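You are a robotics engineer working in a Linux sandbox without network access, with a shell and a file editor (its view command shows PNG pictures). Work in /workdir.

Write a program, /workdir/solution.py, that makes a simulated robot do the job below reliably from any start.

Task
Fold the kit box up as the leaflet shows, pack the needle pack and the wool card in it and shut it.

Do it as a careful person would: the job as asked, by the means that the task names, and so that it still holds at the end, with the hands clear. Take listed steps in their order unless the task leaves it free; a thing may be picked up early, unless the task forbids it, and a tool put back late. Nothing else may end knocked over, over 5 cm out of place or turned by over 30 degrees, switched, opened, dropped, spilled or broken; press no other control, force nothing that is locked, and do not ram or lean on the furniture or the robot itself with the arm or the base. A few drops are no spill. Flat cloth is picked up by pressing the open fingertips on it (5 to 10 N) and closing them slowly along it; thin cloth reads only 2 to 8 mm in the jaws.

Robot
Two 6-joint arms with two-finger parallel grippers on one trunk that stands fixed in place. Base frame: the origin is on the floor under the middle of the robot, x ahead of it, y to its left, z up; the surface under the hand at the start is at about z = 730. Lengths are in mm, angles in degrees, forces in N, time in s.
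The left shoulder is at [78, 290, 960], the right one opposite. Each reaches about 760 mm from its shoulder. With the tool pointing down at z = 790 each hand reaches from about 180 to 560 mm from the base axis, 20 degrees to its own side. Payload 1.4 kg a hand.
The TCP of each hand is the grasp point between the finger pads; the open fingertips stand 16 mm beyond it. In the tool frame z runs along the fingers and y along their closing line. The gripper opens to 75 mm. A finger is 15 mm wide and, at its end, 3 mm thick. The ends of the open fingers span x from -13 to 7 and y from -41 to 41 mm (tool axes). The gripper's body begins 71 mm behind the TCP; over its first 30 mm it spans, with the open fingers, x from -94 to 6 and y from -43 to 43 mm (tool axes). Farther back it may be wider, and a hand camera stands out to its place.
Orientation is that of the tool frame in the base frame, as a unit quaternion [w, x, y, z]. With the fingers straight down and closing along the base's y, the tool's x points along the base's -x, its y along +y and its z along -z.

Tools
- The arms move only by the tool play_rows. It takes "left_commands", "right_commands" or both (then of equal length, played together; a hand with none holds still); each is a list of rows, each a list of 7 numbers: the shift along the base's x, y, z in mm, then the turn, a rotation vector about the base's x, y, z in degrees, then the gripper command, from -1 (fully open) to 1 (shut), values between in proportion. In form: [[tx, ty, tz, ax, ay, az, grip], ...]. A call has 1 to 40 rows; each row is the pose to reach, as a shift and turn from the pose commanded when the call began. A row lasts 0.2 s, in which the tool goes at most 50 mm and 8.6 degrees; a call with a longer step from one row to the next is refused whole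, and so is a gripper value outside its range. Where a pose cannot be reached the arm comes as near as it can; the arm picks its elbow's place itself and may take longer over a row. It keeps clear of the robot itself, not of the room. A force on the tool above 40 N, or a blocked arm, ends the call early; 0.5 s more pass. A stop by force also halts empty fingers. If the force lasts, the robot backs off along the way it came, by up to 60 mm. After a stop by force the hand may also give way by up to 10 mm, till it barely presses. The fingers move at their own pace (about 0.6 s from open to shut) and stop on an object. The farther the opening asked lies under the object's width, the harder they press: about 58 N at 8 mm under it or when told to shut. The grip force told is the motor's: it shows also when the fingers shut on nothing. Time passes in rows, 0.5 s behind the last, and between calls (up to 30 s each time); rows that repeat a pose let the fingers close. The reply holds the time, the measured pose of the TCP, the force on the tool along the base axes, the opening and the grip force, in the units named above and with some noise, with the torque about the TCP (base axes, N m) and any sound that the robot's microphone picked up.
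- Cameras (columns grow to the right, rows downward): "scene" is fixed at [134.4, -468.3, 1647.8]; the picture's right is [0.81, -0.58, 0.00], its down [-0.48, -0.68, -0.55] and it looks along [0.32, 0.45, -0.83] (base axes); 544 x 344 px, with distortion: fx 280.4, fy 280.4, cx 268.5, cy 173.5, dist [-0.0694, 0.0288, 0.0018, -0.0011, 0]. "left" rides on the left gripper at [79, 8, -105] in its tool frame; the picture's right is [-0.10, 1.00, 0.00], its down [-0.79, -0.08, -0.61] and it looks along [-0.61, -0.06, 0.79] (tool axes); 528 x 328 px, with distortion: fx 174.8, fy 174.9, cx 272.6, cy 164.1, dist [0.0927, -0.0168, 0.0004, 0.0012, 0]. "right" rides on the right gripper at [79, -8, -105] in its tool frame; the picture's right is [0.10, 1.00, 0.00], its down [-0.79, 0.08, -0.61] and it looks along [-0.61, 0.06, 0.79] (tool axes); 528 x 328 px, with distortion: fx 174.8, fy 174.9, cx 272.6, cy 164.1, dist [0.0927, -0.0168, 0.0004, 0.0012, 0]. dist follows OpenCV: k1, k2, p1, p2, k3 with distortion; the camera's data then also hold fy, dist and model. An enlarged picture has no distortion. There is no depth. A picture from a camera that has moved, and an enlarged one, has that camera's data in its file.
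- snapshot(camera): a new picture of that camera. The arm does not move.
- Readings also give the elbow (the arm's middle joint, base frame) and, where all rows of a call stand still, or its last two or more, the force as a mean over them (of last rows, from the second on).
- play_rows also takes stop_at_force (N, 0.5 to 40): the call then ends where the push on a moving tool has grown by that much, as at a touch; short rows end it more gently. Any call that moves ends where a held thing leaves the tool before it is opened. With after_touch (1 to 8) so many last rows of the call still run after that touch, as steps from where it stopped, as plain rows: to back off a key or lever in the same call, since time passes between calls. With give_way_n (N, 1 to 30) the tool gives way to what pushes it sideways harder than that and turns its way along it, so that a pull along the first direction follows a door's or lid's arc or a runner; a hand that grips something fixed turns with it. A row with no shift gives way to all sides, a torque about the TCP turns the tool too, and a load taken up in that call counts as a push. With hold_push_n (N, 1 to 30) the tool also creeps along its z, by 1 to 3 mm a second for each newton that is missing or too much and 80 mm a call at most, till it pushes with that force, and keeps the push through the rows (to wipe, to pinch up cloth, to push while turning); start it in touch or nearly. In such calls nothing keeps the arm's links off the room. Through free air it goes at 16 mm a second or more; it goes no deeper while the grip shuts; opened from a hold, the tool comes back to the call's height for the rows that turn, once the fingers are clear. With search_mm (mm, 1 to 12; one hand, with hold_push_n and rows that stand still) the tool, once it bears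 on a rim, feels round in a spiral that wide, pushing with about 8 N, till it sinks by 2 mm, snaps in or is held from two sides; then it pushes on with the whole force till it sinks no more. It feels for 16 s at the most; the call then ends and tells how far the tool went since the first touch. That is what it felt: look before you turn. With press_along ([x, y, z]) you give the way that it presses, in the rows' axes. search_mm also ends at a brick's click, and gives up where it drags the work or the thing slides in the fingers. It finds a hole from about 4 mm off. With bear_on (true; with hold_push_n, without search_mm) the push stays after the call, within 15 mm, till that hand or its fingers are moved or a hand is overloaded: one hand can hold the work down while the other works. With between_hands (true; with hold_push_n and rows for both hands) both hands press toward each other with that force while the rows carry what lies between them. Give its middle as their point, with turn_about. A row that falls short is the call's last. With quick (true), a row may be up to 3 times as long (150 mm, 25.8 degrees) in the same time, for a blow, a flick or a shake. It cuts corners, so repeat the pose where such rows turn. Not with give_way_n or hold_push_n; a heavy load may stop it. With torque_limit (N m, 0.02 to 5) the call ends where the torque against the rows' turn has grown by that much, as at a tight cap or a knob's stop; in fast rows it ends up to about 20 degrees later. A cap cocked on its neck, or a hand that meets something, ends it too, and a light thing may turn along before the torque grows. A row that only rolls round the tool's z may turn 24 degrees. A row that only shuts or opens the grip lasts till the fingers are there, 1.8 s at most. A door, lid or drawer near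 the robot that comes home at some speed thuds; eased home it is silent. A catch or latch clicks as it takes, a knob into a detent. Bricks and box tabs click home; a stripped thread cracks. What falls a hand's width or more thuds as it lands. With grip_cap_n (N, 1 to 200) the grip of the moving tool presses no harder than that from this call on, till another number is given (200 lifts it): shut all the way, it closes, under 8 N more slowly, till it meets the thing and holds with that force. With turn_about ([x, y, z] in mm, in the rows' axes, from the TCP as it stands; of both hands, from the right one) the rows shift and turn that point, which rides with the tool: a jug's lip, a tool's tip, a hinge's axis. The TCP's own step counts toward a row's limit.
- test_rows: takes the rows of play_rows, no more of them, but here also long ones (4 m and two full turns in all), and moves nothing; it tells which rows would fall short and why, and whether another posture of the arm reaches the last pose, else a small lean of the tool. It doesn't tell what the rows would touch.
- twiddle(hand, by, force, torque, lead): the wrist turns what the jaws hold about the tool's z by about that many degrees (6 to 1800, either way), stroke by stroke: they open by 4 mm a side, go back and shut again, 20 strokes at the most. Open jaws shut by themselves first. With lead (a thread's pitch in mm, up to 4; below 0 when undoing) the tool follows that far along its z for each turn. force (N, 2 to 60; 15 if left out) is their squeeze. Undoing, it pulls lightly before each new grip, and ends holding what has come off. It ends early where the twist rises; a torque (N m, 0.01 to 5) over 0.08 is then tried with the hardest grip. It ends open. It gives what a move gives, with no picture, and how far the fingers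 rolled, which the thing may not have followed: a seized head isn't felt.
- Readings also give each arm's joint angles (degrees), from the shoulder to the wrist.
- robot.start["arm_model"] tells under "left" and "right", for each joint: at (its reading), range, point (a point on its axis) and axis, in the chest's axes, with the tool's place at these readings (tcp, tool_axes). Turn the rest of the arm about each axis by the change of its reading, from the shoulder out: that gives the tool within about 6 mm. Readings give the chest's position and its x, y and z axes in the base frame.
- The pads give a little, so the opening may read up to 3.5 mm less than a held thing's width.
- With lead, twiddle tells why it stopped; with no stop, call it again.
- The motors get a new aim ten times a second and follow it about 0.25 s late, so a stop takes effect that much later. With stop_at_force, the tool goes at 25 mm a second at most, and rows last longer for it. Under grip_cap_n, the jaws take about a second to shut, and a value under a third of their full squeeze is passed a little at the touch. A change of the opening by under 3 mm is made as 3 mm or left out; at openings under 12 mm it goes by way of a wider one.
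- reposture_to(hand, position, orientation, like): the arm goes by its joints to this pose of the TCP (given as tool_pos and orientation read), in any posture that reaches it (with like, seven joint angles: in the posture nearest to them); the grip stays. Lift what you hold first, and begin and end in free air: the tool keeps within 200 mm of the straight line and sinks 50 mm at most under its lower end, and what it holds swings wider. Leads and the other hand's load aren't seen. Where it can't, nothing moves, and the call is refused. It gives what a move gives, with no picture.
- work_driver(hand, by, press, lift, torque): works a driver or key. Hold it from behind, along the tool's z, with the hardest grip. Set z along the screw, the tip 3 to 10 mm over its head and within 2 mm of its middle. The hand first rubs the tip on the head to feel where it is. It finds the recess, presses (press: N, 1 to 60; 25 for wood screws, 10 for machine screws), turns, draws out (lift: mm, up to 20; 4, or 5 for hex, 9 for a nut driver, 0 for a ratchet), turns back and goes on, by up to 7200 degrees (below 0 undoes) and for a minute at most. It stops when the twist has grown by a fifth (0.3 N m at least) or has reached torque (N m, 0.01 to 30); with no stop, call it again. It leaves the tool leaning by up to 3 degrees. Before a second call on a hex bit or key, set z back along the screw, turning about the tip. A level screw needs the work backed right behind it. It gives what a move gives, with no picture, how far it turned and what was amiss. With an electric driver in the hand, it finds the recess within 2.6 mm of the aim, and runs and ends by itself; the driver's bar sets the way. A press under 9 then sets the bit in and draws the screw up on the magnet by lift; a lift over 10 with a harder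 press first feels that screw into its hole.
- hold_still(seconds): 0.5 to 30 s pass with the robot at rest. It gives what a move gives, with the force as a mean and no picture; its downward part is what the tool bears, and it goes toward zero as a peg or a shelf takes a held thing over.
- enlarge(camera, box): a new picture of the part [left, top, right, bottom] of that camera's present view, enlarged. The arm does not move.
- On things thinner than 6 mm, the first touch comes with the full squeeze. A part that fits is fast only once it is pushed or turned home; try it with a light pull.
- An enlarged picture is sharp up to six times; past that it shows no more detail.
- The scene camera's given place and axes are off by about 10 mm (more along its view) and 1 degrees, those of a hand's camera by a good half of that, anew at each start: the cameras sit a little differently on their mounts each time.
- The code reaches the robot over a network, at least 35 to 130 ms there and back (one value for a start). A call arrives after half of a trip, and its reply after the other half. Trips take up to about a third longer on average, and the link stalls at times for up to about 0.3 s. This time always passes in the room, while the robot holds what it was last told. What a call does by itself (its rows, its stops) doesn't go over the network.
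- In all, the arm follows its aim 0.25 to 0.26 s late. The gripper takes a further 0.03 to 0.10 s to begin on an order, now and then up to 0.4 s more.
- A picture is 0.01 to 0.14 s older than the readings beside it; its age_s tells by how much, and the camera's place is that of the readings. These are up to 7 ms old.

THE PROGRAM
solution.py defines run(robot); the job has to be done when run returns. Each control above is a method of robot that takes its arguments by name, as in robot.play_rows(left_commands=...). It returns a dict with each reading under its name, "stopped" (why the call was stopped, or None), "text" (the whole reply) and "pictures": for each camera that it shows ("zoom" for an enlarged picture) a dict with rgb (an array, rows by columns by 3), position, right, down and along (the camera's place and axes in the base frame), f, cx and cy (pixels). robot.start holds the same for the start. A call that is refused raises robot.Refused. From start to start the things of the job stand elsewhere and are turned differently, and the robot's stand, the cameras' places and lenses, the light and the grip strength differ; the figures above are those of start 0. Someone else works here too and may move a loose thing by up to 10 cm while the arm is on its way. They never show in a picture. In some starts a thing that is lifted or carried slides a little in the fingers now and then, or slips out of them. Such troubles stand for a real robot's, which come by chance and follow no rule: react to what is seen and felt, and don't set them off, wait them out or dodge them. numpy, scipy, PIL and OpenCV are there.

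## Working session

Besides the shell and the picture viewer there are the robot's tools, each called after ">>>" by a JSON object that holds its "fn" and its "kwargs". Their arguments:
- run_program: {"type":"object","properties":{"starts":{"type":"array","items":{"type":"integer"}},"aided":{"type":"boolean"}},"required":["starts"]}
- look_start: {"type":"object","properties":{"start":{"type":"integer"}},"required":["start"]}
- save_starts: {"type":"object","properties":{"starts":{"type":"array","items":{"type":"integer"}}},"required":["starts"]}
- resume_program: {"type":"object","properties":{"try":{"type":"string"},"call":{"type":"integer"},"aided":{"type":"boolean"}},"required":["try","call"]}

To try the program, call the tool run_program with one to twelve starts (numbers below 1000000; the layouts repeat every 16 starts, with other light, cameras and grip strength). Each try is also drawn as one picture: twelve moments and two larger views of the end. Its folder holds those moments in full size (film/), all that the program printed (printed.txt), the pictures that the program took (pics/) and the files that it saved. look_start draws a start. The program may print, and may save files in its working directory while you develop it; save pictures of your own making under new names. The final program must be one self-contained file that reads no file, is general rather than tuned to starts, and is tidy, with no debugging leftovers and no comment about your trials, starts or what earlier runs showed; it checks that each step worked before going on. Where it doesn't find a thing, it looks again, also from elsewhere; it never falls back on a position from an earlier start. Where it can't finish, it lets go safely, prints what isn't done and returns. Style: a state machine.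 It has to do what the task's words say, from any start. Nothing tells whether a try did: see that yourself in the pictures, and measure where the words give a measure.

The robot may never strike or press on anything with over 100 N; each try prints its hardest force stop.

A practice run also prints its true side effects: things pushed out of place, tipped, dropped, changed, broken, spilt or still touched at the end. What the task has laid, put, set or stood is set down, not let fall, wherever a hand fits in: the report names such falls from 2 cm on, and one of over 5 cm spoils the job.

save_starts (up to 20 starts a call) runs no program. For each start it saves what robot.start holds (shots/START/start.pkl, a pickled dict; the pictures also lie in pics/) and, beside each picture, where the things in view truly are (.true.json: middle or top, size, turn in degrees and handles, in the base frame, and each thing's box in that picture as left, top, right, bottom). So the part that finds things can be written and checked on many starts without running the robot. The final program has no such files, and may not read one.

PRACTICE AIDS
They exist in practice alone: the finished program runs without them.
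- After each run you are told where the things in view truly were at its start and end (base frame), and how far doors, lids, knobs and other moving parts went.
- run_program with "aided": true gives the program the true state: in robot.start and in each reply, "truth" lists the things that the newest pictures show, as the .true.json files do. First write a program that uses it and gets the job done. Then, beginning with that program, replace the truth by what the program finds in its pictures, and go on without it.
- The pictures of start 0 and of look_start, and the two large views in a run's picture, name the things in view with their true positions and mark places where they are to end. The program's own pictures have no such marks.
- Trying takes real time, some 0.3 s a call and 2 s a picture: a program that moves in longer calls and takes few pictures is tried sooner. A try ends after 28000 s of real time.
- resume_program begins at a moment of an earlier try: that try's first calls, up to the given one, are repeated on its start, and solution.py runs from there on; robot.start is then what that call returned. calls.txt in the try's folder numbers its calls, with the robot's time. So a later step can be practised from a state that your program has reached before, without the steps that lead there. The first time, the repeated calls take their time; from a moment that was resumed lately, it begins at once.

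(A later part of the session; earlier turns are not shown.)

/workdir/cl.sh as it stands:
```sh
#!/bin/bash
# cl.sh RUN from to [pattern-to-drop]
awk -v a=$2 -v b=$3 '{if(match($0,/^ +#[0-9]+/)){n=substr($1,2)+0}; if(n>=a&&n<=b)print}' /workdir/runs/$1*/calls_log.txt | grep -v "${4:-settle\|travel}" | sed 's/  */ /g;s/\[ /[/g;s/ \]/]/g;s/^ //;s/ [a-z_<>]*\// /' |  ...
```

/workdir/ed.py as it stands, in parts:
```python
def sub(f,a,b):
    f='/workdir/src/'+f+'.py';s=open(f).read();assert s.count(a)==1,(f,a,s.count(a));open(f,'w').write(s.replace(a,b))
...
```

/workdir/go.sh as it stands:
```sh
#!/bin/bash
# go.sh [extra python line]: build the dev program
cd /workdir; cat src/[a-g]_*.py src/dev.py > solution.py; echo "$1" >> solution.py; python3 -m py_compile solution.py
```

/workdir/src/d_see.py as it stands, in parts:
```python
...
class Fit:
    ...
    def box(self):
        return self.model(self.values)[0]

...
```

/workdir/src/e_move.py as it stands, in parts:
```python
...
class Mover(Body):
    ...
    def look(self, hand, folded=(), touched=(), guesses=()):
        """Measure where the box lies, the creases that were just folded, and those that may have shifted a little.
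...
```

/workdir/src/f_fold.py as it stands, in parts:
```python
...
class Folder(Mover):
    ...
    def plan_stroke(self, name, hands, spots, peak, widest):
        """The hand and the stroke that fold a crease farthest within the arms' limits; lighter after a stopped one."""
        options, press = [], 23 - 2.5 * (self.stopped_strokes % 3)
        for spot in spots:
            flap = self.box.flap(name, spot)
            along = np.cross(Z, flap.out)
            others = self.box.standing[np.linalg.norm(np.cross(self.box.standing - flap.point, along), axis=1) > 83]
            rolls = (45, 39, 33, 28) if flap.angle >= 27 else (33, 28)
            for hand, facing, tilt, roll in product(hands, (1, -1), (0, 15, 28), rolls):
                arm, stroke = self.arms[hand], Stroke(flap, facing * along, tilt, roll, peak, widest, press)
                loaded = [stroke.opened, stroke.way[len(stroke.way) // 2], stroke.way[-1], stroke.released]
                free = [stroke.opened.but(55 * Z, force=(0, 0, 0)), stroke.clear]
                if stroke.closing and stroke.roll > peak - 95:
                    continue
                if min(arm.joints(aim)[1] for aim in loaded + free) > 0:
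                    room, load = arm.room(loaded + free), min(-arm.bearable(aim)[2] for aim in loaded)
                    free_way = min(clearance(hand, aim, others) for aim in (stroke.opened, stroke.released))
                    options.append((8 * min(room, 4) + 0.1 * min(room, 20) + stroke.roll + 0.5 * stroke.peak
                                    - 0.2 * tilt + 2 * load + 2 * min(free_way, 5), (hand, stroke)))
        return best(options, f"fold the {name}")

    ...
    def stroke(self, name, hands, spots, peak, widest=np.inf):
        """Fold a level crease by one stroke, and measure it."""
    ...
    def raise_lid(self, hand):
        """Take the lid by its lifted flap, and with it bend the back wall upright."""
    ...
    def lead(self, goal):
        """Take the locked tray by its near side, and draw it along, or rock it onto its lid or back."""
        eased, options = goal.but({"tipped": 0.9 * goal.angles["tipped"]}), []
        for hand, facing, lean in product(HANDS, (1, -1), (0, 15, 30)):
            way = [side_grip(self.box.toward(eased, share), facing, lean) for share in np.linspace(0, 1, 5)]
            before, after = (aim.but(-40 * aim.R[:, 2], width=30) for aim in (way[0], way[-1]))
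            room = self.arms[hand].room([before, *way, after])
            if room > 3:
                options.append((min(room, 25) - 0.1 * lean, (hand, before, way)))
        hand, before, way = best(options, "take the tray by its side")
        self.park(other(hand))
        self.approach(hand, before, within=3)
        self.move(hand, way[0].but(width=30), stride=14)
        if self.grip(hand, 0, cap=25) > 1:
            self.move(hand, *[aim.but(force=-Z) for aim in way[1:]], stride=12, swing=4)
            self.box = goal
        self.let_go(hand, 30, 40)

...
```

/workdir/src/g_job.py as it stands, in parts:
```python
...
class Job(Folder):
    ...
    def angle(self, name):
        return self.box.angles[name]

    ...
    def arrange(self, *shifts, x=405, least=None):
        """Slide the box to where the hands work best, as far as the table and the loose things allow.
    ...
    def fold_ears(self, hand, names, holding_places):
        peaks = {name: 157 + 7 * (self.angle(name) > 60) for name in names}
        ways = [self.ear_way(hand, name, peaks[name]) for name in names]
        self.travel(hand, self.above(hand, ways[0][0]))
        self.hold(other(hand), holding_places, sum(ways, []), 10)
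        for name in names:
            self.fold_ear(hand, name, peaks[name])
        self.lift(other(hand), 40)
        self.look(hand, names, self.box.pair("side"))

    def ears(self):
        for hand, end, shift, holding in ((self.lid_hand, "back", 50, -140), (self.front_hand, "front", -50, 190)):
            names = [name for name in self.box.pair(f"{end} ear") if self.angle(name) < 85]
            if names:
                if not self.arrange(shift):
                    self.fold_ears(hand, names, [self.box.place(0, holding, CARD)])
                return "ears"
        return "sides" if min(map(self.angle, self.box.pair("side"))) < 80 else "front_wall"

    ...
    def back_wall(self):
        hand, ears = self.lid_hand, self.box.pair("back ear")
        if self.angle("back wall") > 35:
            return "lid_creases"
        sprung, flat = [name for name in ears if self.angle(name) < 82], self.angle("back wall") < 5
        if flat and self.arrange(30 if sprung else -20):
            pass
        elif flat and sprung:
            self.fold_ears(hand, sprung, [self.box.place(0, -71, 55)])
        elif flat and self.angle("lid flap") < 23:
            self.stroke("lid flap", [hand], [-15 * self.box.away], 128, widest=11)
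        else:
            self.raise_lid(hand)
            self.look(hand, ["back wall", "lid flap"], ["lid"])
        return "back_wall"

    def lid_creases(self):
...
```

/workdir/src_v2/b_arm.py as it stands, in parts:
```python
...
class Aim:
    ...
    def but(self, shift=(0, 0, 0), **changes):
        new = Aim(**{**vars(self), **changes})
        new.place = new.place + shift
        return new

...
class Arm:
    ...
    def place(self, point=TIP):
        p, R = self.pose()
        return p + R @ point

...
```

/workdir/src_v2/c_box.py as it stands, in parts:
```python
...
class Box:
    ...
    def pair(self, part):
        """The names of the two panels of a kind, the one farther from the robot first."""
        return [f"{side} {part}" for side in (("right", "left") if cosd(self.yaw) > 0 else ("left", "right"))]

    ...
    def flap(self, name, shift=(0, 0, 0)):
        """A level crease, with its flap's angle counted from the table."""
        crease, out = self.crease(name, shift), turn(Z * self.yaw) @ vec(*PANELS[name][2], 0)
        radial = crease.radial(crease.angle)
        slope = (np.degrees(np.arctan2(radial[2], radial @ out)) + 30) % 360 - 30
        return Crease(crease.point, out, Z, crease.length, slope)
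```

```bash
cd /workdir; for d in runs/09[0-8]*; do echo -n "$(basename $d) "; grep -h '== lid_creases' $d/log.txt | sed 's/.*t[0-9.]* //' | tr ' ' '\n' | grep -E '^(bw|l|lbe|rbe|lf)=' | tr '\n' ' '; echo -n ' | '; grep -h '== back_wall' $d/log.txt | tr ' ' '\n' | grep -E '^(lbe|rbe|ls|rs)=' | tr '\n' ' '; echo; done
```

```text
090_start24 lbe=92 rbe=90  | lbe=92 ls=89 rbe=90 rs=89 
091_start24 lbe=92 rbe=90  | lbe=92 ls=89 rbe=90 rs=89 
092_start40 bw=40 lbe=90 lf=4 rbe=91  | lbe=90 ls=90 rbe=91 rs=90 
092_start48 bw=41 lbe=91 lf=5 rbe=91  | lbe=91 ls=89 rbe=91 rs=89 
092_start49 bw=40 lbe=91 lf=5 rbe=91  | lbe=91 ls=90 rbe=91 rs=90 
092_start50 bw=38 lbe=90 l=4 lf=3 rbe=91  | lbe=89 ls=90 rbe=91 rs=90 
092_start51 bw=41 lbe=91 lf=7 rbe=90  | lbe=91 ls=90 rbe=90 rs=90 
092_start53 bw=39 lbe=91 lf=7 rbe=92  | lbe=91 ls=89 rbe=92 rs=89 
092_start54 bw=41 lbe=91 lf=7 rbe=91  | lbe=91 ls=89 rbe=91 rs=89 
092_start57 bw=40 lbe=91 lf=4 rbe=91  | lbe=91 ls=89 rbe=91 rs=89 
092_start58 bw=39 lbe=91 l=3 lf=5 rbe=91  | lbe=91 ls=90 rbe=91 rs=89 
092_start61 bw=39 lbe=90 lf=4 rbe=91  | lbe=91 ls=90 rbe=91 rs=89 
092_start62  | 
092_start63 bw=37 lbe=91 l=4 lf=4 rbe=91  | lbe=91 ls=90 rbe=91 rs=89 
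093_start62  | lbe=91 ls=89 rbe=90 rs=89 
094_start62 bw=40 lbe=91 lf=7 rbe=90  | lbe=91 ls=89 rbe=90 rs=89 
095_start54  | 
096_start54  | 
097_start54  | 
098_start44 bw=41 lbe=91 lf=3 rbe=91  | lbe=92 ls=90 rbe=91 rs=89 
098_start52 bw=38 lbe=92 lf=8 rbe=91  | lbe=92 ls=90 rbe=91 rs=89 
098_start55 bw=40 lbe=91 lf=6 rbe=91  | lbe=91 ls=90 rbe=91 rs=90 
098_start56 bw=39 lbe=91 lf=3 rbe=91  | lbe=91 ls=89 rbe=91 rs=90 
098_start59 bw=41 lbe=91 lf=9 rbe=91  | lbe=91 ls=89 rbe=91 rs=89 
098_start60 bw=40 lbe=91 lf=3 rbe=91  | lbe=91 ls=90 rbe=91 rs=90 
098_start66 bw=40 lbe=91 lf=9 rbe=91  | lbe=91 ls=90 rbe=91 rs=89 
098_start67 bw=36 lbe=95 l=18 rbe=88  | lbe=95 ls=90 rbe=88 rs=90 
098_start69 bw=38 lbe=91 lf=4 rbe=91  | lbe=91 ls=89 rbe=92 rs=89 
098_start71 bw=40 lbe=91 lf=6 rbe=90  | lbe=91 ls=90 rbe=91 rs=90 
098_start78 bw=41 lbe=91 lf=8 rbe=90  | lbe=91 ls=90 rbe=90 rs=89 
098_start79 bw=40 lbe=92 lf=6 rbe=91  | lbe=92 ls=89 rbe=91 rs=89 
```

```bash
cd /workdir; ./cl.sh 098_start67 556 580 travel; ./cl.sh 098_start66 0 2000 travel | grep -A3 -B3 'fold_ear:1[0-9]* .*be=1[45]' | head -40
```

```text
#556 settle:418 l[0.1 -139.6 10.3] m[-0.1 -0.4 0.7] w0.0 g0 F1 L4 r[-101.3 119.7 56.9] m[-0.8 -1.8 2.8] w39.7 g0 F0 L3 | [414, 24] 176.0 t0 lbe=-18 lfe=-18 rbe=-21 rfe=-20
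#557 press:1312 l[2.9 -142. 0.6] m[-2.9 2. 2.4] w0.0 g0 F9 L42 r[-101.3 119.7 56.9] m[-0.8 -1.8 2.8] w39.7 g0 F1 L3 | [414, 24] 176.0 t0 lbe=-18 lfe=-18 rbe=-21 rfe=-20
#559 fold_ear:1462 l[2.9 -142. 0.6] m[-2.9 2. 2.4] w0.0 g0 F9 L42 r[-101.9 120. 32.8] m[-0.2 -2.1 0.9] w39.7 g0 F2 L7 | [414, 24] 176.0 t0 lbe=-18 lfe=-18 rbe=-21 rfe=-20
#560 fold_ear:1463 l[2.9 -142. 0.5] m[-2.9 2. 2.5] w0.0 g0 F9 L42 r[-102. 119.9 32.8] m[-0.1 -2. 0.9] w11.8 g0 F1 L7 | [414, 24] 176.0 t0 lbe=-18 lfe=-18 rbe=-21 rfe=-20
#561 fold_ear:1464 l[2.9 -142. 0.5] m[-2.9 2. 2.5] w0.0 g0 F9 L42 r[-101.3 120. 32.8] m[-0.8 -2. 0.9] w2.1 g33 F3 L7 | [414, 24] 176.0 t0 lbe=-13 lfe=-18 rbe=-21 rfe=-20
#562 fold_ear:1465 l[2.9 -141.9 0.5] m[-2.9 1.9 2.5] w0.0 g0 F10 L42 r[-38.3 71.5 36.4] m[-2. -0.2 -1.6] w2.1 g33 F1 L4 | [414, 24] 176.0 t0 lbe=98 lfe=-18 rbe=-21 rfe=-20
#563 fold_ear:1465 l[2.9 -141.9 0.5] m[-2.9 1.9 2.5] w0.0 g0 F10 L42 r[-67.3 30.4 34.8] m[-1.4 -0.3 -0.4] w2.1 g32 F1 L4 | [414, 24] 176.0 t0 lbe=162 lfe=-18 rbe=-21 rfe=-20
#564 fold_ear:1466 l[2.9 -141.9 0.5] m[-2.9 1.9 2.5] w0.0 g0 F10 L42 r[-67.3 30.5 34.6] m[-1.4 -0.3 -0.2] w2.1 g32 F1 L4 | [414, 24] 176.0 t0 lbe=163 lfe=-18 rbe=-21 rfe=-20
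#565 fold_ear:1468 l[2.9 -141.9 0.5] m[-2.9 1.9 2.5] w0.0 g0 F9 L42 r[-39.2 66.8 34.9] m[-1.4 -0.3 -0.1] w2.1 g33 F2 L4 | [414, 24] 176.0 t0 lbe=105 lfe=-18 rbe=-20 rfe=-20
#566 let_go:1097 l[2.9 -141.9 0.5] m[-2.9 1.9 2.5] w0.0 g0 F10 L42 r[-39.5 66.6 34.9] m[-1.1 -0.1 -0.1] w20.2 g0 F2 L3 | [414, 24] 176.0 t0 lbe=96 lfe=-18 rbe=-20 rfe=-20
#567 let_go:1098 l[2.9 -141.9 0.5] m[-2.9 1.9 2.5] w0.0 g1 F9 L42 r[-38.1 66.7 64.] m[-3.1 -0.2 5.8] w20.2 g0 F2 L14 | [414, 24] 176.0 t0 lbe=95 lfe=-18 rbe=-20 rfe=-20
fold_ear #557-567
#569 settle:418 l[2.9 -141.9 0.5] m[-2.9 1.9 2.5] w0.0 g0 F9 L42 r[87.5 119.1 64.] m[1. -0.1 -2.] w75.0 g0 F1 L3 | [414, 24] 176.0 t0 lbe=95 lfe=-18 rbe=-20 rfe=-20
#570 settle:418 l[2.9 -141.9 0.5] m[-2.9 1.9 2.5] w0.0 g0 F9 L42 r[87.5 118.3 63.] m[0.9 0.7 -1.] w75.0 g0 F3 L4 | [414, 24] 176.0 t0 lbe=95 lfe=-18 rbe=-20 rfe=-20
#571 fold_ear:1462 l[2.8 -142.1 0.5] m[-2.8 2.1 2.5] w0.0 g0 F9 L42 r[87.3 118.1 34.7] m[0.3 0.8 -0.7] w75.0 g0 F1 L6 | [414, 24] 176.0 t0 lbe=95 lfe=-18 rbe=-20 rfe=-20
#572 fold_ear:1463 l[2.8 -142.1 0.5] m[-2.8 2.1 2.5] w0.0 g0 F9 L42 r[77.4 116.3 33.5] m[-4. -2.3 0.9] w59.0 g0 F2 L5 | [414, 24] 176.0 t0 lbe=95 lfe=-18 rbe=-8 rfe=-20
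#573 fold_ear:1464 l[2.8 -142. 0.5] m[-2.8 2. 2.5] w0.0 g0 F10 L42 r[80.1 119.9 33.5] m[-6.8 -5.9 0.9] w2.1 g32 F3 L9 | [415, 24] 177.0 t0 lbe=95 lfe=-18 rbe=14 rfe=-20
#574 fold_ear:1465 l[2.8 -142.2 0.5] m[-2.8 2.2 2.5] w0.0 g0 F9 L42 r[42.1 67.3 37.8] m[4.4 -6.1 -2.4] w2.1 g32 F4 L9 | [415, 24] 177.0 t1 lbe=95 lfe=-18 rbe=100 rfe=-20
#575 fold_ear:1465 l[2.9 -142.2 0.5] m[-2.9 2.2 2.5] w0.0 g0 F9 L42 r[63. 32.3 37.5] m[7.8 1.5 -3.] w2.1 g32 F4 L7 | [415, 24] 177.0 t1 lbe=95 lfe=-18 rbe=150 rfe=-20
#576 fold_ear:1466 l[2.9 -142.2 0.5] m[-2.9 2.2 2.5] w0.0 g0 F10 L42 r[63.5 32.2 37.5] m[7.3 1.6 -3.] w1.9 g33 F2 L7 | [415, 24] 177.0 t1 lbe=95 lfe=-18 rbe=151 rfe=-20
#577 fold_ear:1468 l[2.9 -142.2 0.5] m[-2.9 2.2 2.5] w0.0 g0 F10 L42 r[43.3 77.1 36.9] m[1.3 -5.7 -1.5] w2.1 g33 F3 L6 | [414, 24] 177.0 t0 lbe=95 lfe=-18 rbe=88 rfe=-20
#578 let_go:1097 l[2.9 -142.2 0.5] m[-2.9 2.2 2.5] w0.0 g0 F10 L42 r[42.9 74.4 36.8] m[1.8 -3.1 -1.4] w19.9 g0 F2 L4 | [414, 24] 177.0 t0 lbe=95 lfe=-18 rbe=88 rfe=-20
#579 let_go:1098 l[2.9 -142.2 0.5] m[-2.9 2.2 2.5] w0.0 g0 F10 L42 r[44.5 74.7 68.] m[1.3 -3.3 2.4] w19.9 g0 F1 L12 | [414, 24] 177.0 t0 lbe=95 lfe=-18 rbe=88 rfe=-20
fold_ear #567-579
#580 lift:1092 l[-2.3 -140.5 45.9] m[2.3 0.5 -2.9] w0.0 g0 F1 L6 r[44.3 74.5 68.1] m[1.5 -3.1 2.3] w19.9 g0 F1 L12 | [415, 24] 177.0 t0 lbe=95 lfe=-18 rbe=88 rfe=-20
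#482 fold_ear:1463 l[101.8 119.9 29.3] m[-0.8 -1.3 4.] w11.9 g0 F1 L5 r[-2.4 -141.6 0.3] m[2.4 1.6 2.7] w0.0 g0 F9 L39 | [381, -12] 2.0 t0 lbe=-24 lfe=-23 rbe=-16 rfe=-15
#483 fold_ear:1464 l[102.6 119.8 29.5] m[-1.6 -1.2 3.8] w2.3 g31 F1 L6 r[-2.5 -141.6 0.3] m[2.5 1.6 2.7] w0.0 g0 F9 L39 | [381, -12] 2.0 t0 lbe=-24 lfe=-23 rbe=-16 rfe=-15
#484 fold_ear:1465 l[40.7 70.4 34.1] m[0.8 0.1 2.2] w2.3 g31 F2 L5 r[-2.5 -141.6 0.3] m[2.5 1.6 2.7] w0.0 g0 F10 L39 | [381, -12] 2.0 t0 lbe=-24 lfe=-23 rbe=92 rfe=-15
#485 fold_ear:1465 l[70. 29.3 32.7] m[-0.3 0.8 2.2] w2.3 g31 F2 L1 r[-2.4 -141.6 0.3] m[2.4 1.6 2.7] w0.0 g0 F8 L39 | [380, -12] 2.0 t0 lbe=-24 lfe=-23 rbe=156 rfe=-15
#486 fold_ear:1466 l[70.2 29.2 32.6] m[-0.4 0.9 2.3] w2.3 g31 F2 L2 r[-2.3 -141.7 0.3] m[2.3 1.7 2.7] w0.0 g0 F9 L39 | [380, -12] 2.0 t0 lbe=-24 lfe=-23 rbe=156 rfe=-15
#487 fold_ear:1468 l[41.8 65.2 33.] m[-0. 0.5 3.3] w2.3 g31 F0 L6 r[-2.3 -141.7 0.3] m[2.3 1.7 2.7] w0.0 g0 F9 L39 | [380, -12] 2.0 t0 lbe=-24 lfe=-23 rbe=99 rfe=-15
#488 let_go:1097 l[42.1 64.8 32.7] m[-0.3 1. 3.6] w20.5 g0 F2 L6 r[-2.3 -141.7 0.3] m[2.3 1.7 2.7] w0.0 g0 F9 L39 | [380, -12] 2.0 t0 lbe=-24 lfe=-23 rbe=91 rfe=-15
#489 let_go:1098 l[44.1 65.7 67.3] m[-0.6 0. 3.9] w20.5 g0 F2 L11 r[-2.3 -141.7 0.3] m[2.3 1.7 2.7] w0.0 g0 F10 L39 | [380, -12] 2.0 t0 lbe=-24 lfe=-23 rbe=91 rfe=-15
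--
#494 fold_ear:1463 l[-76.4 116.3 34.4] m[0.8 -1.4 -0.2] w38.9 g0 F2 L5 r[-2.4 -141.6 0.3] m[2.4 1.6 2.7] w0.0 g0 F9 L39 | [380, -12] 2.0 t0 lbe=-6 lfe=-23 rbe=91 rfe=-15
#495 fold_ear:1464 l[-73.5 114.8 34.8] m[-2.1 0. -0.6] w2.0 g31 F2 L2 r[-2.3 -141.6 0.3] m[2.3 1.6 2.7] w0.0 g0 F9 L39 | [380, -12] 2.0 t0 lbe=16 lfe=-23 rbe=91 rfe=-15
#496 fold_ear:1465 l[-41. 58.9 36.9] m[-4.7 3.3 -2.1] w2.3 g31 F2 L4 r[-2.4 -141.6 0.3] m[2.4 1.6 2.7] w0.0 g0 F9 L39 | [380, -12] 2.0 t0 lbe=104 lfe=-23 rbe=91 rfe=-15
#497 fold_ear:1465 l[-66.3 27.7 36.7] m[-4. 6.2 -2.4] w2.3 g32 F2 L6 r[-2.3 -141.6 0.3] m[2.3 1.6 2.7] w0.0 g0 F9 L39 | [380, -12] 2.0 t1 lbe=157 lfe=-23 rbe=91 rfe=-15
#498 fold_ear:1466 l[-66.5 27.5 36.8] m[-3.7 6.3 -2.5] w2.3 g32 F2 L6 r[-2.3 -141.6 0.3] m[2.3 1.6 2.7] w0.0 g0 F10 L39 | [380, -12] 2.0 t1 lbe=157 lfe=-23 rbe=91 rfe=-15
#499 fold_ear:1468 l[-38.4 69.7 36.9] m[-5.6 3. -2.1] w2.3 g32 F0 L5 r[-2.3 -141.6 0.3] m[2.3 1.6 2.7] w0.0 g0 F9 L39 | [380, -12] 2.0 t0 lbe=91 lfe=-23 rbe=91 rfe=-15
#500 let_go:1097 l[-38.4 69.7 37.] m[-5.6 3. -2.2] w20.1 g0 F2 L5 r[-2.4 -141.4 0.3] m[2.4 1.4 2.7] w0.0 g0 F9 L39 | [380, -12] 2.0 t0 lbe=91 lfe=-23 rbe=91 rfe=-15
#501 let_go:1098 l[-39.7 70.3 71.2] m[-5. 2.4 -1.5] w20.1 g0 F1 L9 r[-2.4 -141.4 0.3] m[2.4 1.4 2.7] w0.0 g0 F9 L39 | [380, -12] 2.0 t0 lbe=91 lfe=-23 rbe=91 rfe=-15
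```

```bash
cd /workdir; cat ed.py; cat mk.sh; cp -r src src_v3; python3 - <<'E'
from ed import *
sub('g_job','''        peaks = {name: 157 + 7 * (self.angle(name) > 60) for name in names}
''','''        peaks = {name: 157 + 5 * ("back" in name) + 6 * (self.angle(name) > 60) for name in names}
''')
sub('g_job','''    def ears(self):
        for hand, end, shift, holding in ((self.lid_hand, "back", 50, -140), (self.front_hand, "front", -50, 190)):
            names = [name for name in self.box.pair(f"{end} ear") if self.angle(name) < 85]
''','''    def ears(self):
        """The back ears must rest beyond square, or the back wall wedges on them as it comes up."""
        for hand, end, least, shift, holding in ((self.lid_hand, "back", 90.5, 50, -140),
                                                 (self.front_hand, "front", 85, -50, 190)):
            names = [name for name in self.box.pair(f"{end} ear") if self.angle(name) < least]
''')
sub('g_job','''        if self.angle("back wall") > 35:
            return "lid_creases"
        sprung, flat = [name for name in ears if self.angle(name) < 82], self.angle("back wall") < 5
        if flat and self.arrange(30 if sprung else -20):
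            pass
        elif flat and sprung:
            self.fold_ears(hand, sprung, [self.box.place(0, -71, 55)])
        elif flat and self.angle("lid flap") < 23:
            self.stroke("lid flap", [hand], [-15 * self.box.away], 128, widest=11)
        else:
            self.raise_lid(hand)
            self.look(hand, ["back wall", "lid flap"], ["lid"])
        return "back_wall"
''','''        if self.angle("back wall") > 35:
            return "lid_creases"
        sprung, flat = [name for name in ears if self.angle(name) < 87], self.angle("back wall") < 5
        if flat and self.arrange(30 if sprung else -20):
            pass
        elif sprung:
            self.fold_ears(hand, sprung, [self.box.place(0, -71, 55)])
        elif flat and self.angle("lid flap") < 23:
            self.stroke("lid flap", [hand], [-15 * self.box.away], 128, widest=11)
        else:
            self.raise_lid(hand)
            self.look(hand, ["back wall", "lid flap"], ["lid"])
        return "back_wall"
''')
E
./mk.sh 0 1 2 3 4 5 6 7 8 9 10 11 12 13 14 15 2>&1 | tail -20
```

```text
def sub(f,a,b):
    f='/workdir/src/'+f+'.py';s=open(f).read();assert s.count(a)==1,(f,a,s.count(a));open(f,'w').write(s.replace(a,b))
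def between(f,a,b,new):
    f='/workdir/src/'+f+'.py';s=open(f).read();assert s.count(a)==1,(f,a,s.count(a));i=s.index(a);j=s.index(b,i+1);open(f,'w').write(s[:i]+new+s[j:])
#!/bin/bash
cd /workdir; ./go.sh; export OMP_NUM_THREADS=1 OPENBLAS_NUM_THREADS=1
echo "$@" | tr ' ' '\n' | xargs -P2 -I{} sh -c 'python3 mock.py {} > /tmp/o{} 2>&1'
for n in "$@"; do echo "--- $n $(tail -n 2 /tmp/o$n | tr '\n' ' ' | cut -c1-150) $(grep 'slide to\|shove' /tmp/mk$n/log.txt | sed 's/.*slide to //;s/array//' | tr -d '\n')"; grep "!!\|TROUBLE" /tmp/mk$n/log.txt | cut -c1-170 | awk '!s[$0]++' | head -${MAXL:-8}; done
--- 0 The box is folded, packed and shut. mock ok 948 calls  (390,120,3)(460,100,3)(405,50,3)(405,-20,3)
--- 1 The box is folded, packed and shut. mock ok 909 calls    shove wool card ('left', ([60., 40.,  0.]))(370,-80,3)(400,-60,3)(385,10,3)(405,-50,3)
--- 2 The box is folded, packed and shut. mock ok 885 calls    shove wool card ('left', ([  0., 100.,   0.]))(390,-120,3)(375,-10,3)(405,-50,3)
--- 3 The box is folded, packed and shut. mock ok 923 calls  (375,90,177)(460,70,177)(405,20,177)
    !! left near body -6 arrange_for/arrange/slide 1354
    !! left near body -8 look/park/travel 1074
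--- 4 The box is folded, packed and shut. mock ok 878 calls  (350,-40,3)(400,20,3)(380,0,3)
--- 5 The box is folded, packed and shut. mock ok 935 calls    shove needle pack ('right', ([   0., -140.,    0.]))(390,120,177)(385,-10,177)(405,50,177)
--- 6 The box is folded, packed and shut. mock ok 898 calls    shove needle pack ('right', ([   0., -100.,    0.]))(400,110,3)(402,50,3)(392,-30,3)
--- 7 The box is folded, packed and shut. mock ok 900 calls  (385,-110,3)(420,-60,3)(375,-10,3)(405,-50,3)
--- 8 The box is folded, packed and shut. mock ok 937 calls  (390,120,177)(475,80,177)(412,-50,177)(412,50,177)
--- 9 The box is folded, packed and shut. mock ok 910 calls    shove needle pack ('right', ([  0., -40.,   0.]))(380,100,3)(400,100,3)(405,50,3)(395,-30,3)
--- 10 The box is folded, packed and shut. mock ok 951 calls  (390,120,3)(475,10,3)(412,50,3)(412,-50,3)
--- 11 The box is folded, packed and shut. mock ok 904 calls  (355,-50,3)(400,-50,3)(375,-20,3)(405,-50,3)
--- 12 The box is folded, packed and shut. mock ok 887 calls  (340,-20,3)(410,-20,3)(380,0,3)
--- 13 The box is folded, packed and shut. mock ok 878 calls  (390,120,3)(405,50,3)(400,-40,3)
--- 14 The box is folded, packed and shut. mock ok 963 calls    shove wool card ('left', ([20., 40.,  0.]))(390,-120,3)(460,-60,3)(405,-10,3)(405,-50,3)
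    !! left near body -11 arrange_for/arrange/slide 1354
--- 15 The box is folded, packed and shut. mock ok 911 calls    shove needle pack ('right', ([  0., -80.,   0.]))(370,80,3)(420,60,3)(395,-30,3)
    !! left near body -4 arrange_for/arrange/slide 1354
```

```bash
cd /workdir; ./cl.sh 098_start67 826 860 'travel\|settle'; ./cl.sh 098_start66 0 2000 travel | grep 'raise_lid' | head; grep STATE runs/098_start67/calls_log.txt | sed -n '14,30p'
```

```text
#826 take_flap:1486 l[19.4 -14.2 -0.3] m[-4.4 4.2 3.3] w0.0 g42 F11 L79 r[11.8 297.4 12.1] m[3.2 -3.7 -0.9] w29.4 g0 F2 L10 | [417, 31] 176.0 t0 lf=23 wt=92
#828 take_flap:1488 l[19.5 -14.2 -0.3] m[-4.5 4.2 3.3] w0.0 g42 F10 L79 r[14.8 286.9 12.8] m[0.2 6.9 -1.6] w2.5 g54 F4 L4 | [416, 31] 176.0 t0 lf=54 wt=92
#829 take_flap:1493 l[19.3 -15.2 -0.2] m[-4.3 5.2 3.2] w0.0 g41 F11 L79 r[15.8 284.3 14.2] m[-0.8 -5.9 -0.] w2.3 g54 F6 L10 | [417, 31] 175.0 t0 lf=56 wt=92
#830 raise_lid:1608 l[19.7 -15.3 -0.2] m[-4.7 5.3 3.2] w0.0 g41 F12 L78 | [416, 31] 174.0 t0 bw=50 l=43 lf=-4 wt=92
#831 raise_lid:1608 l[20. -15.1 -0.4] m[-5. 5.1 3.4] w0.0 g42 F13 L78 | [416, 31] 174.0 t0 bw=70 l=39 lf=-21 wt=92
#832 raise_lid:1609 l[20. -15.1 -0.4] m[-5. 5.1 3.4] w0.0 g42 F12 L78 | [416, 31] 174.0 t0 bw=71 l=39 lf=-21 wt=92
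#833 raise_lid:1611 l[18.9 -14.6 -0.1] m[-3.9 4.6 3.1] w0.0 g42 F9 L79 r[16.4 226.6 146.1] m[-1.4 2. -2.] w2.1 g53 F5 L10 | [417, 31] 175.0 t0 bw=22 l=30 lf=5 wt=92
#834 let_go:1097 l[19.1 -15.6 -0.5] m[-4.1 5.6 3.5] w0.0 g42 F10 L78 r[17.5 225.7 140.6] m[-2.5 2.9 3.4] w36.1 g0 F0 L4 | [417, 31] 175.0 t0 bw=27 l=18 lf=3 wt=92
#835 let_go:1098 l[19.1 -15.6 -0.5] m[-4.1 5.6 3.5] w0.0 g42 F10 L78 r[24.7 247.5 179.8] m[1.9 4.2 1.1] w36.1 g0 F1 L5 | [417, 31] 175.0 t0 bw=28 l=18 lf=3 wt=92
#836 lift:1092 l[14.6 -11.3 72.8] m[0.4 1.3 0.2] w0.0 g41 F2 L6 r[24.6 247.6 179.9] m[2. 4.1 1.] w36.1 g0 F1 L5 | [417, 31] 175.0 t0 bw=28 l=18 lf=3 wt=92
raise_lid #817-836
see r (425,28,175) err[8.1 -2.6 -0.4] bw=32/28 lf=4/3 l=14/18 q0.86/430/2
STATE back_wall 842 1759.8
#847 press:1312 l[18.7 -14.8 0.1] m[-3.7 4.8 2.9] w0.0 g37 F10 L77 r[15.7 249.6 183.7] m[-0.7 -0.5 0.9] w33.6 g0 F0 L5 | [418, 31] 175.0 t0 bw=28 l=18 lf=3 wt=92
#849 take_flap:1486 l[18.8 -14.9 -0.1] m[-3.8 4.9 3.1] w0.0 g36 F11 L77 r[17. 236.3 147.5] m[-2. -1.7 -0.6] w33.6 g0 F1 L7 | [418, 31] 175.0 t0 bw=28 l=18 lf=3 wt=92
#851 take_flap:1488 l[18.8 -15. -0.1] m[-3.8 5. 3.1] w0.0 g37 F12 L77 r[14. 233.7 147.4] m[1. 0.9 -0.5] w2.7 g23 F2 L1 | [418, 31] 175.0 t0 bw=30 l=17 lf=10 wt=92
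#852 take_flap:1493 l[18.8 -15.1 -0.2] m[-3.8 5.1 3.2] w0.0 g37 F12 L77 r[14.2 230.9 148.2] m[0.8 0.7 -0.8] w2.3 g54 F3 L1 | [418, 31] 175.0 t0 bw=28 l=20 lf=8 wt=92
#853 raise_lid:1608 l[18.9 -15.2 -0.2] m[-3.9 5.2 3.2] w0.0 g37 F13 L77 | [417, 31] 174.0 t0 bw=76 l=30 lf=-18 wt=92
#854 raise_lid:1609 l[19.1 -15.3 -0.2] m[-4.1 5.3 3.2] w0.0 g37 F13 L77 | [417, 31] 173.0 t0 bw=76 l=30 lf=-18 wt=92
#855 raise_lid:1611 l[18.4 -14.5 0.4] m[-3.4 4.5 2.6] w0.0 g37 F10 L78 r[15. 203. 174.3] m[0. 2.8 -2.8] w2.1 g54 F3 L9 | [418, 30] 174.0 t0 bw=40 l=20 lf=-3 wt=92
#856 let_go:1097 l[18.9 -15. -0.1] m[-3.9 5. 3.1] w0.0 g37 F10 L77 r[14.9 203.6 171.6] m[0.1 2.3 -0.1] w36.1 g0 F1 L6 | [418, 30] 174.0 t0 bw=36 l=18 wt=92
#857 let_go:1098 l[18.9 -15. -0.1] m[-3.9 5. 3.1] w0.0 g37 F10 L77 | [418, 30] 174.0 t0 bw=36 l=18 wt=92
#858 lift:1092 l[9.6 -10.4 73.5] m[5.4 0.4 -0.5] w0.0 g37 F2 L6 | [418, 30] 174.0 t0 bw=36 l=18 wt=92
raise_lid #842-858
#795 raise_lid:1608 r[-17.5 -12.8 -0.6] m[2.5 2.8 3.6] w0.0 g38 F9 L74 | [407, -52] 3.0 t0 bw=72 l=10 lf=9 wt=91
#796 raise_lid:1608 r[-17.3 -13.1 -0.6] m[2.3 3.1 3.6] w0.0 g37 F9 L74 | [407, -52] 3.0 t0 bw=89 l=10 lf=-8 wt=91
#797 raise_lid:1609 r[-17.6 -12.8 -0.7] m[2.6 2.8 3.7] w0.0 g37 F10 L74 | [407, -52] 3.0 t0 bw=90 l=8 lf=-8 wt=91
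#798 raise_lid:1611 l[-15. 234.3 154.2] m[-0. 0.7 -0.] w2.0 g51 F1 L6 r[-17.6 -12.8 -0.6] m[2.6 2.8 3.6] w0.0 g38 F10 L74 | [407, -52] 3.0 t0 bw=41 lf=16 wt=91
raise_lid #784-801
STATE sides 334 642.8
STATE sides 357 697.6
STATE sides 376 737.9
STATE sides 400 800.1
STATE sides 419 844.0
STATE sides 433 878.6
STATE sides 456 926.9
STATE sides 477 966.2
STATE sides 494 993.7
STATE sides 515 1026.1
STATE sides 537 1085.4
STATE ears 537 1085.4
STATE ears 549 1121.9
STATE ears 589 1219.8
STATE ears 624 1317.3
STATE front_wall 624 1317.3
STATE front_wall 646 1355.7
```

```bash
cd /workdir; python3 - <<'E'
from ed import *
sub('g_job','''        sprung, flat = [name for name in ears if self.angle(name) < 87], self.angle("back wall") < 5
''','''        flat = self.angle("back wall") < 5
        sprung = [name for name in ears if self.angle(name) < (87 if flat else 93)]
''')
E
./go.sh "MAXV={'lid_creases':4}"
```

```text
(no output)
```

>>> {"fn": "resume_program", "kwargs": {"try": "098_start67", "call": 842, "aided": true}}

```text
start 67: the program ran to its end; ended at 1961 s after 83 calls; force stops 2, the hardest at 40 N; side effects: none; picture: runs/099_start67/film.png
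truly, at the start (base frame, mm): kit box middle [504.0, -41.0, 731.0], turned 141.0 degrees; needle pack middle [508.0, -380.0, 740.0], turned -32.0 degrees; kit box inside top [503.0, -42.0, 733.0], turned 141.0 degrees; wool card middle [542.0, 315.0, 739.0], turned 175.0 degrees; kit box lid middle [380.0, -196.0, 731.0], turned to 0.0 degrees (shut 90.0, open 0.0); kit box right lid wing middle [298.0, -135.0, 731.0], turned to 0.0 degrees (shut 90.0, open 0.0); kit box back wall middle [440.0, -121.0, 731.0], turned to 0.0 degrees (shut 90.0, open 0.0); kit box right back ear middle [353.0, -50.0, 731.0], turned to 0.0 degrees (shut 90.0, open 0.0); kit box lid flap middle [322.0, -268.0, 731.0], turned to 0.0 degrees (shut 90.0, open 0.0); kit box right side middle [417.0, 29.0, 731.0], turned to -0.0 degrees (shut 90.0, open 0.0); kit box left lid wing middle [457.0, -262.0, 731.0], turned to 0.0 degrees (shut 90.0, open 0.0); kit box right front ear middle [481.0, 109.0, 731.0], turned to -0.0 degrees (shut 90.0, open 0.0); kit box left back ear middle [528.0, -190.0, 731.0], turned to 0.0 degrees (shut 90.0, open 0.0); kit box left side middle [592.0, -111.0, 731.0], turned to 0.0 degrees (shut 90.0, open 0.0); kit box front wall middle [568.0, 39.0, 731.0], turned to -0.0 degrees (shut 90.0, open 0.0); kit box wall top middle [586.0, 61.0, 731.0], turned to -0.0 degrees (shut 90.0, open 0.0)
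truly, at the end (base frame, mm): kit box middle [384.0, 33.0, 731.0], turned 170.0 degrees; needle pack middle [508.0, -380.0, 740.0], turned -32.0 degrees; kit box inside top [383.0, 31.0, 733.0], turned 170.0 degrees; wool card middle [542.0, 315.0, 739.0], turned 175.0 degrees; kit box right side middle [299.0, 47.0, 757.0], turned to 91.5 degrees (shut 90.0, open 0.0); kit box wall top middle [396.0, 105.0, 782.0], turned to 91.5 degrees (shut 90.0, open 0.0); kit box right back ear middle [315.0, -29.0, 756.0], turned to 92.8 degrees (shut 90.0, open 0.0); kit box right front ear middle [340.0, 114.0, 756.0], turned to 89.6 degrees (shut 90.0, open 0.0); kit box inner wall middle [395.0, 101.0, 757.0], turned to 87.7 degrees (shut 90.0, open 0.0); kit box front wall middle [397.0, 108.0, 757.0], turned to 89.5 degrees (shut 90.0, open 0.0); kit box lid middle [357.0, -127.0, 818.0], turned to 16.7 degrees (shut 90.0, open 0.0); kit box right lid wing middle [256.0, -112.0, 820.0], turned to 0.6 degrees (shut 90.0, open 0.0); kit box back wall middle [368.0, -64.0, 746.0], turned to 35.6 degrees (shut 90.0, open 0.0); kit box left back ear middle [429.0, -48.0, 757.0], turned to 93.7 degrees (shut 90.0, open 0.0); kit box left front ear middle [453.0, 95.0, 757.0], turned to 89.6 degrees (shut 90.0, open 0.0); kit box left side middle [469.0, 18.0, 757.0], turned to 89.4 degrees (shut 90.0, open 0.0)
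truly, parts that move: kit box lid turns from 90 (shut) to 0 (open) degrees: 0 at the start, -0.2 to 42.6 on the way, 16.7 at the end; kit box right lid wing turns from 90 (shut) to 0 (open) degrees: 0 at the start, 0 to 0.6 on the way, 0.6 at the end; kit box back wall turns from 90 (shut) to 0 (open) degrees: 0 at the start, -1.1 to 79 on the way, 35.6 at the end; kit box right back ear turns from 90 (shut) to 0 (open) degrees: 0 at the start, -42 to 157.6 on the way, 92.8 at the end; kit box lid flap turns from 90 (shut) to 0 (open) degrees: 0 at the start, -21 to 56.5 on the way, -2.1 at the end; kit box right side turns from 90 (shut) to 0 (open) degrees: -0 at the start, -0 to 152.8 on the way, 91.5 at the end; kit box left lid wing turns from 90 (shut) to 0 (open) degrees: 0 at the start, 0 to 1.2 on the way, 0.8 at the end; kit box right front ear turns from 90 (shut) to 0 (open) degrees: -0 at the start, -41.6 to 156.5 on the way, 89.6 at the end
```

```bash
cd /workdir; cat runs/099_start67/log.txt | cut -c1-200; ./cl.sh 099_start67 0 2000 'travel\|settle' | grep -v '^see' | head -60
```

```text
resumed /workdir/runs/098_start67/st_1759.8.pkl
== back_wall #842 t=1759.8 real=614 [417, 31] 175.0 t0 bw=28 fw=89 iw=88 lbe=95 lfe=90 ls=90 l=18 lf=3 rbe=88 rfe=90 rs=90 wt=92
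  NOTE fold_ears/fold_ear:1465  the right forearm leant on something, up to 8 N
  fold_ear #846-856
  see r (430,44,173) err[9.6 5.7 0.1] rbe=97/94 ls=91/90 rs=91/92 q0.94/401/3
  raise_lid #867-882
  see r (427,35,172) err[ 8.3 -1.   0.4] bw=41/38 lf=-3/-2 l=16/18 q0.85/449/2
== lid_creases #889 t=1877.6 real=675 [419, 36] 172.0 t0 bw=38 fw=90 iw=88 lbe=95 lfe=90 ls=90 l=18 rbe=94 rfe=90 rs=92 wt=92
  lead #889-895
  see r (425,28,168) err[ 8.6 12.7  0.5] l=17/16 q1.00/141/1 TIP 34
  lead #898-905
  see r (392,39,172) err[ 3.8 -1.   0.7] q0.94/117/1
  lead #908-915
  see r (391,32,167) err[12.8 11.5 -0.5] l=16/16 q0.94/127/1 TIP 33
  lead #917-923
  see r (394,34,170) err[10.2  0.8  0.3] q0.89/154/1
END lid_creases #925 t=1960.5 real=716 [384, 33] 170.0 t0 bw=36 fw=90 iw=88 lbe=94 lfe=90 ls=89 l=17 rbe=93 rfe=90 rs=92 wt=92 ([542.0, 315.0, 739.0], 175.0) ([508.0, -380.0, 740.0], -32.0)
resumed workdir/runs/098_start67/st_1759.8.pkl
== back_wall #842 t=1759.8 real=614 [417, 31] 175.0 t0 bw=28 fw=89 iw=88 lbe=95 lfe=90 ls=90 l=18 lf=3 rbe=88 rfe=90 rs=90 wt=92
STATE back_wall 842 1759.8
#846 press:1312 l[1.9 -75. 46.4] m[-1.9 4. 8.6] w0.0 g39 F5 L26 r[46.4 76.5 60.3] m[-2.3 -3. 0.1] w39.9 g0 F1 L7 | [418, 38] 175.0 t0 bw=28 l=17 lf=3 wt=92
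#849 fold_ear:1462 l[2.1 -74.5 46.3] m[-2.1 3.5 8.7] w0.0 g40 F6 L26 r[42. 71.7 36.6] m[2.1 1.7 -1.8] w39.9 g0 F1 L7 | [418, 38] 175.0 t0 bw=28 l=17 lf=3 wt=92
#850 fold_ear:1463 l[2.1 -74.5 46.3] m[-2.1 3.5 8.7] w0.0 g39 F5 L26 r[42.5 71.5 36.2] m[1.5 2. -1.4] w12.0 g0 F1 L7 | [418, 38] 175.0 t0 bw=28 l=17 lf=3 wt=92
#851 fold_ear:1464 l[2.1 -74.5 46.2] m[-2.1 3.5 8.8] w0.0 g39 F5 L26 r[42.5 71.2 36.1] m[1.6 2.3 -1.3] w1.9 g33 F2 L7 | [418, 38] 175.0 t0 bw=28 l=17 lf=3 wt=92
NOTE fold_ear:1465 the right forearm leant on something, up to 8 N
#852 fold_ear:1465 l[8.1 -77.1 45.4] m[-8.1 6.1 9.6] w0.0 g39 F6 L23 r[64.3 20.5 38.6] m[13.9 10.8 -4.5] w2.1 g34 F5 L13 | [417, 42] 180.0 t1 bw=28 l=16 lf=3 wt=92
#853 fold_ear:1466 l[8.2 -77.4 44.9] m[-8.2 6.4 10.1] w0.0 g39 F4 L22 r[67.2 19.4 38.3] m[10.9 11.9 -4.2] w2.1 g34 F2 L11 | [416, 42] 179.0 t1 bw=28 l=16 lf=3 wt=92
#854 fold_ear:1468 l[-6.8 -72. 44.6] m[6.8 1. 10.4] w0.0 g39 F5 L29 r[39.8 59.3 35.3] m[5. 6.4 -0.6] w1.9 g33 F3 L5 | [420, 38] 173.0 t0 bw=28 l=16 lf=3 wt=92
#855 let_go:1097 l[-6.8 -72. 44.6] m[6.8 1. 10.4] w0.0 g40 F5 L29 r[41.4 62.5 34.4] m[3.4 3.2 0.3] w19.9 g0 F1 L4 | [420, 38] 173.0 t0 bw=28 l=16 lf=3 wt=92
#856 let_go:1098 l[-6.8 -72. 44.6] m[6.8 1. 10.4] w0.0 g39 F6 L29 r[43.7 64.4 69.2] m[1.7 1.3 0.5] w19.9 g0 F2 L10 | [420, 38] 173.0 t0 bw=28 l=16 lf=3 wt=92
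fold_ear #846-856
#857 lift:1092 l[2. -68.9 96.5] m[-2. -2.1 -1.5] w0.0 g39 F2 L7 r[43.5 64.3 69.2] m[1.9 1.4 0.5] w19.9 g0 F1 L10 | [420, 38] 173.0 t0 bw=28 l=16 lf=3 wt=92
STATE back_wall 867 1825.4
#872 press:1312 l[17.6 -13.6 -0.3] m[-2.6 3.6 3.3] w0.0 g42 F11 L80 r[15.4 253.6 178.8] m[-0.4 -0.7 0.8] w34.6 g0 F2 L5 | [420, 38] 173.0 t0 bw=28 l=16 lf=3 wt=92
#874 take_flap:1486 l[17.6 -13.6 -0.3] m[-2.6 3.6 3.3] w0.0 g42 F12 L80 r[15. 240.4 141.1] m[0. -1.9 1.] w34.6 g0 F1 L6 | [420, 38] 173.0 t0 bw=28 l=16 lf=3 wt=92
#875 take_flap:1488 l[17.6 -13.6 -0.4] m[-2.6 3.6 3.4] w0.0 g42 F13 L80 r[15. 240.4 139.8] m[0. -1.8 2.3] w2.9 g22 F3 L5 | [420, 38] 173.0 t0 bw=28 l=18 lf=10 wt=92
#876 take_flap:1493 l[17.4 -13.9 -0.4] m[-2.4 3.9 3.4] w0.0 g41 F13 L80 r[15.3 236.8 139.6] m[-0.3 -3.6 0.1] w2.3 g54 F6 L7 | [420, 38] 173.0 t0 bw=23 l=26 lf=8 wt=92
#877 raise_lid:1608 l[18.7 -12. -0.2] m[-3.7 2. 3.2] w0.0 g42 F13 L80 | [418, 37] 171.0 t0 bw=79 l=28 lf=-17 wt=92
#878 raise_lid:1609 l[18.7 -12.3 -0.3] m[-3.7 2.3 3.3] w0.0 g41 F12 L80 | [418, 37] 171.0 t0 bw=79 l=28 lf=-17 wt=92
#879 raise_lid:1611 l[17.8 -11.1 0.1] m[-2.8 1.1 2.9] w0.0 g42 F10 L81 r[17.3 196.9 176.5] m[-2.3 2.2 -4.9] w2.1 g54 F2 L5 | [419, 36] 172.0 t0 bw=42 l=23 lf=-8 wt=92
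#880 let_go:1097 l[18. -11.5 -0.4] m[-3. 1.5 3.4] w0.0 g42 F10 L80 r[17.5 198.3 175.2] m[-2.5 0.7 -3.6] w36.1 g0 F1 L4 | [419, 36] 172.0 t0 bw=40 l=19 wt=92
#881 let_go:1098 l[18. -11.5 -0.4] m[-3. 1.5 3.4] w0.0 g41 F11 L80 | [419, 36] 172.0 t0 bw=38 l=18 wt=92
#882 lift:1092 l[14.1 -8. 72.1] m[0.9 -2. 0.9] w0.0 g41 F2 L6 | [419, 36] 172.0 t0 bw=38 l=18 wt=92
raise_lid #867-882
STATE back_wall 889 1877.6
== lid_creases #889 t=1877.6 real=675 [419, 36] 172.0 t0 bw=38 fw=90 iw=88 lbe=95 lfe=90 ls=90 l=18 rbe=94 rfe=90 rs=92 wt=92
STATE lid_creases 889 1877.6
#891 lead:1627 r[84.7 1.7 34.1] m[1.3 -1.7 -2.6] w30.7 g0 F1 L11 | [419, 36] 172.0 t0 bw=38
#892 lead:1628 r[85.1 2. 31.] m[0.9 -2. 0.5] w2.3 g28 F2 L8 | [418, 28] 167.0 t1 bw=34
#893 lead:1629 r[85.3 35.6 69.9] m[0.7 -2.3 1.5] w2.3 g28 F3 L4 | [416, 14] 168.0 t36 bw=36
#894 let_go:1097 r[85.9 35.9 69.2] m[0.1 -2.6 2.2] w30.4 g0 F1 L5 | [416, 15] 167.0 t34 bw=34
#895 let_go:1098 r[85.1 57.6 102.1] m[0.2 -0.3 1.3] w30.4 g0 F1 L4 | [416, 15] 167.0 t34 bw=34
lead #889-895
STATE lid_creases 898 1898.7
#901 lead:1627 r[84.7 32.3 68.5] m[1.3 -1.6 1.2] w31.3 g0 F2 L5 | [416, 15] 167.0 t34 bw=34
#902 lead:1628 r[81.8 28.3 70.2] m[4.2 2.4 -0.5] w2.3 g27 F2 L3 | [416, 10] 162.0 t35 bw=35
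#903 lead:1629 r[112.1 27.4 66.4] m[6.9 -1.3 0.4] w2.3 g26 F3 L11 | [387, 28] 171.0 t31 bw=35
#904 let_go:1097 r[84.6 28.5 65.2] m[1.4 -1.8 1.7] w30.2 g0 F2 L4 | [386, 29] 171.0 t30 bw=34
#905 let_go:1098 r[86.4 47.7 99.4] m[-1.1 -0.3 1.6] w30.2 g0 F2 L4 | [388, 40] 171.0 t0 bw=36
lead #898-905
STATE lid_creases 908 1919.4
#911 lead:1627 r[86.1 2.3 30.5] m[-0.1 -2.3 1.] w30.0 g0 F2 L7 | [388, 40] 171.0 t0 bw=36
#912 lead:1628 r[86.8 1.8 28.4] m[-0.8 -1.8 3.1] w2.3 g28 F2 L5 | [381, 33] 166.0 t0 bw=36
#913 lead:1629 r[87.2 29.1 64.5] m[-1.2 -2. 2.7] w2.3 g28 F2 L3 | [378, 21] 167.0 t31 bw=35
#914 let_go:1097 r[86.8 28.9 65.5] m[-0.9 -1.8 1.7] w30.4 g0 F1 L4 | [378, 20] 167.0 t33 bw=33
#915 let_go:1098 r[86.3 47.4 99.2] m[-1. 0.7 2.1] w30.4 g0 F2 L5 | [378, 20] 167.0 t33 bw=33
lead #908-915
STATE lid_creases 917 1942.9
#919 lead:1627 r[84.5 29. 67.5] m[1.5 -0.9 0.4] w30.0 g0 F2 L4 | [378, 20] 167.0 t33 bw=33
#920 lead:1628 r[80.9 25.5 69.4] m[5.1 2.7 -1.5] w2.3 g28 F3 L4 | [383, 14] 161.0 t34 bw=34
#921 lead:1629 r[82. 27.7 62.6] m[3.2 -5.8 2.4] w2.5 g28 F2 L7 | [382, 23] 170.0 t28 bw=34
#922 let_go:1097 r[86.9 26.7 63.9] m[-0.9 -2.3 1.1] w30.4 g0 F0 L4 | [384, 33] 170.0 t0 bw=36
#923 let_go:1098 r[85.9 43.6 99.8] m[-0.6 0.4 0.1] w30.4 g0 F2 L4 | [384, 33] 170.0 t0 bw=36
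lead #917-923
STATE lid_creases 925 1960.5
END lid_creases #925 t=1960.5 real=716 [384, 33] 170.0 t0 bw=36 fw=90 iw=88 lbe=94 lfe=90 ls=89 l=17 rbe=93 rfe=90 rs=92 wt=92 ([542.0, 315.0, 739.0], 175.0) ([508.0, -380.0, 740.0], -32.0)
```

```bash
cd /workdir; python3 - <<'E'
from ed import *
sub('f_fold','''        eased, options = goal.but({"tipped": 0.9 * goal.angles["tipped"]}), []
''','''        sag = 0 if self.box.angles["tipped"] else 0.1
        eased, options = goal.but({"tipped": (1 - sag) * goal.angles["tipped"]}), []
''')
sub('f_fold','''            flap = self.box.flap(name, spot)
            along = np.cross(Z, flap.out)
''','''            flap = self.box.but({"lid": 0}).flap(name, spot)
            along = np.cross(Z, flap.out)
''')
E
./go.sh; head -3 runs/099_start67/calls.txt; grep -n '1877\.' runs/099_start67/calls.txt
```

```text
1 2.2 s play_rows
2 2.3 s snapshot
3 4.8 s play_rows
888:888 1877.6 s play_rows
889:889 1877.8 s snapshot
```

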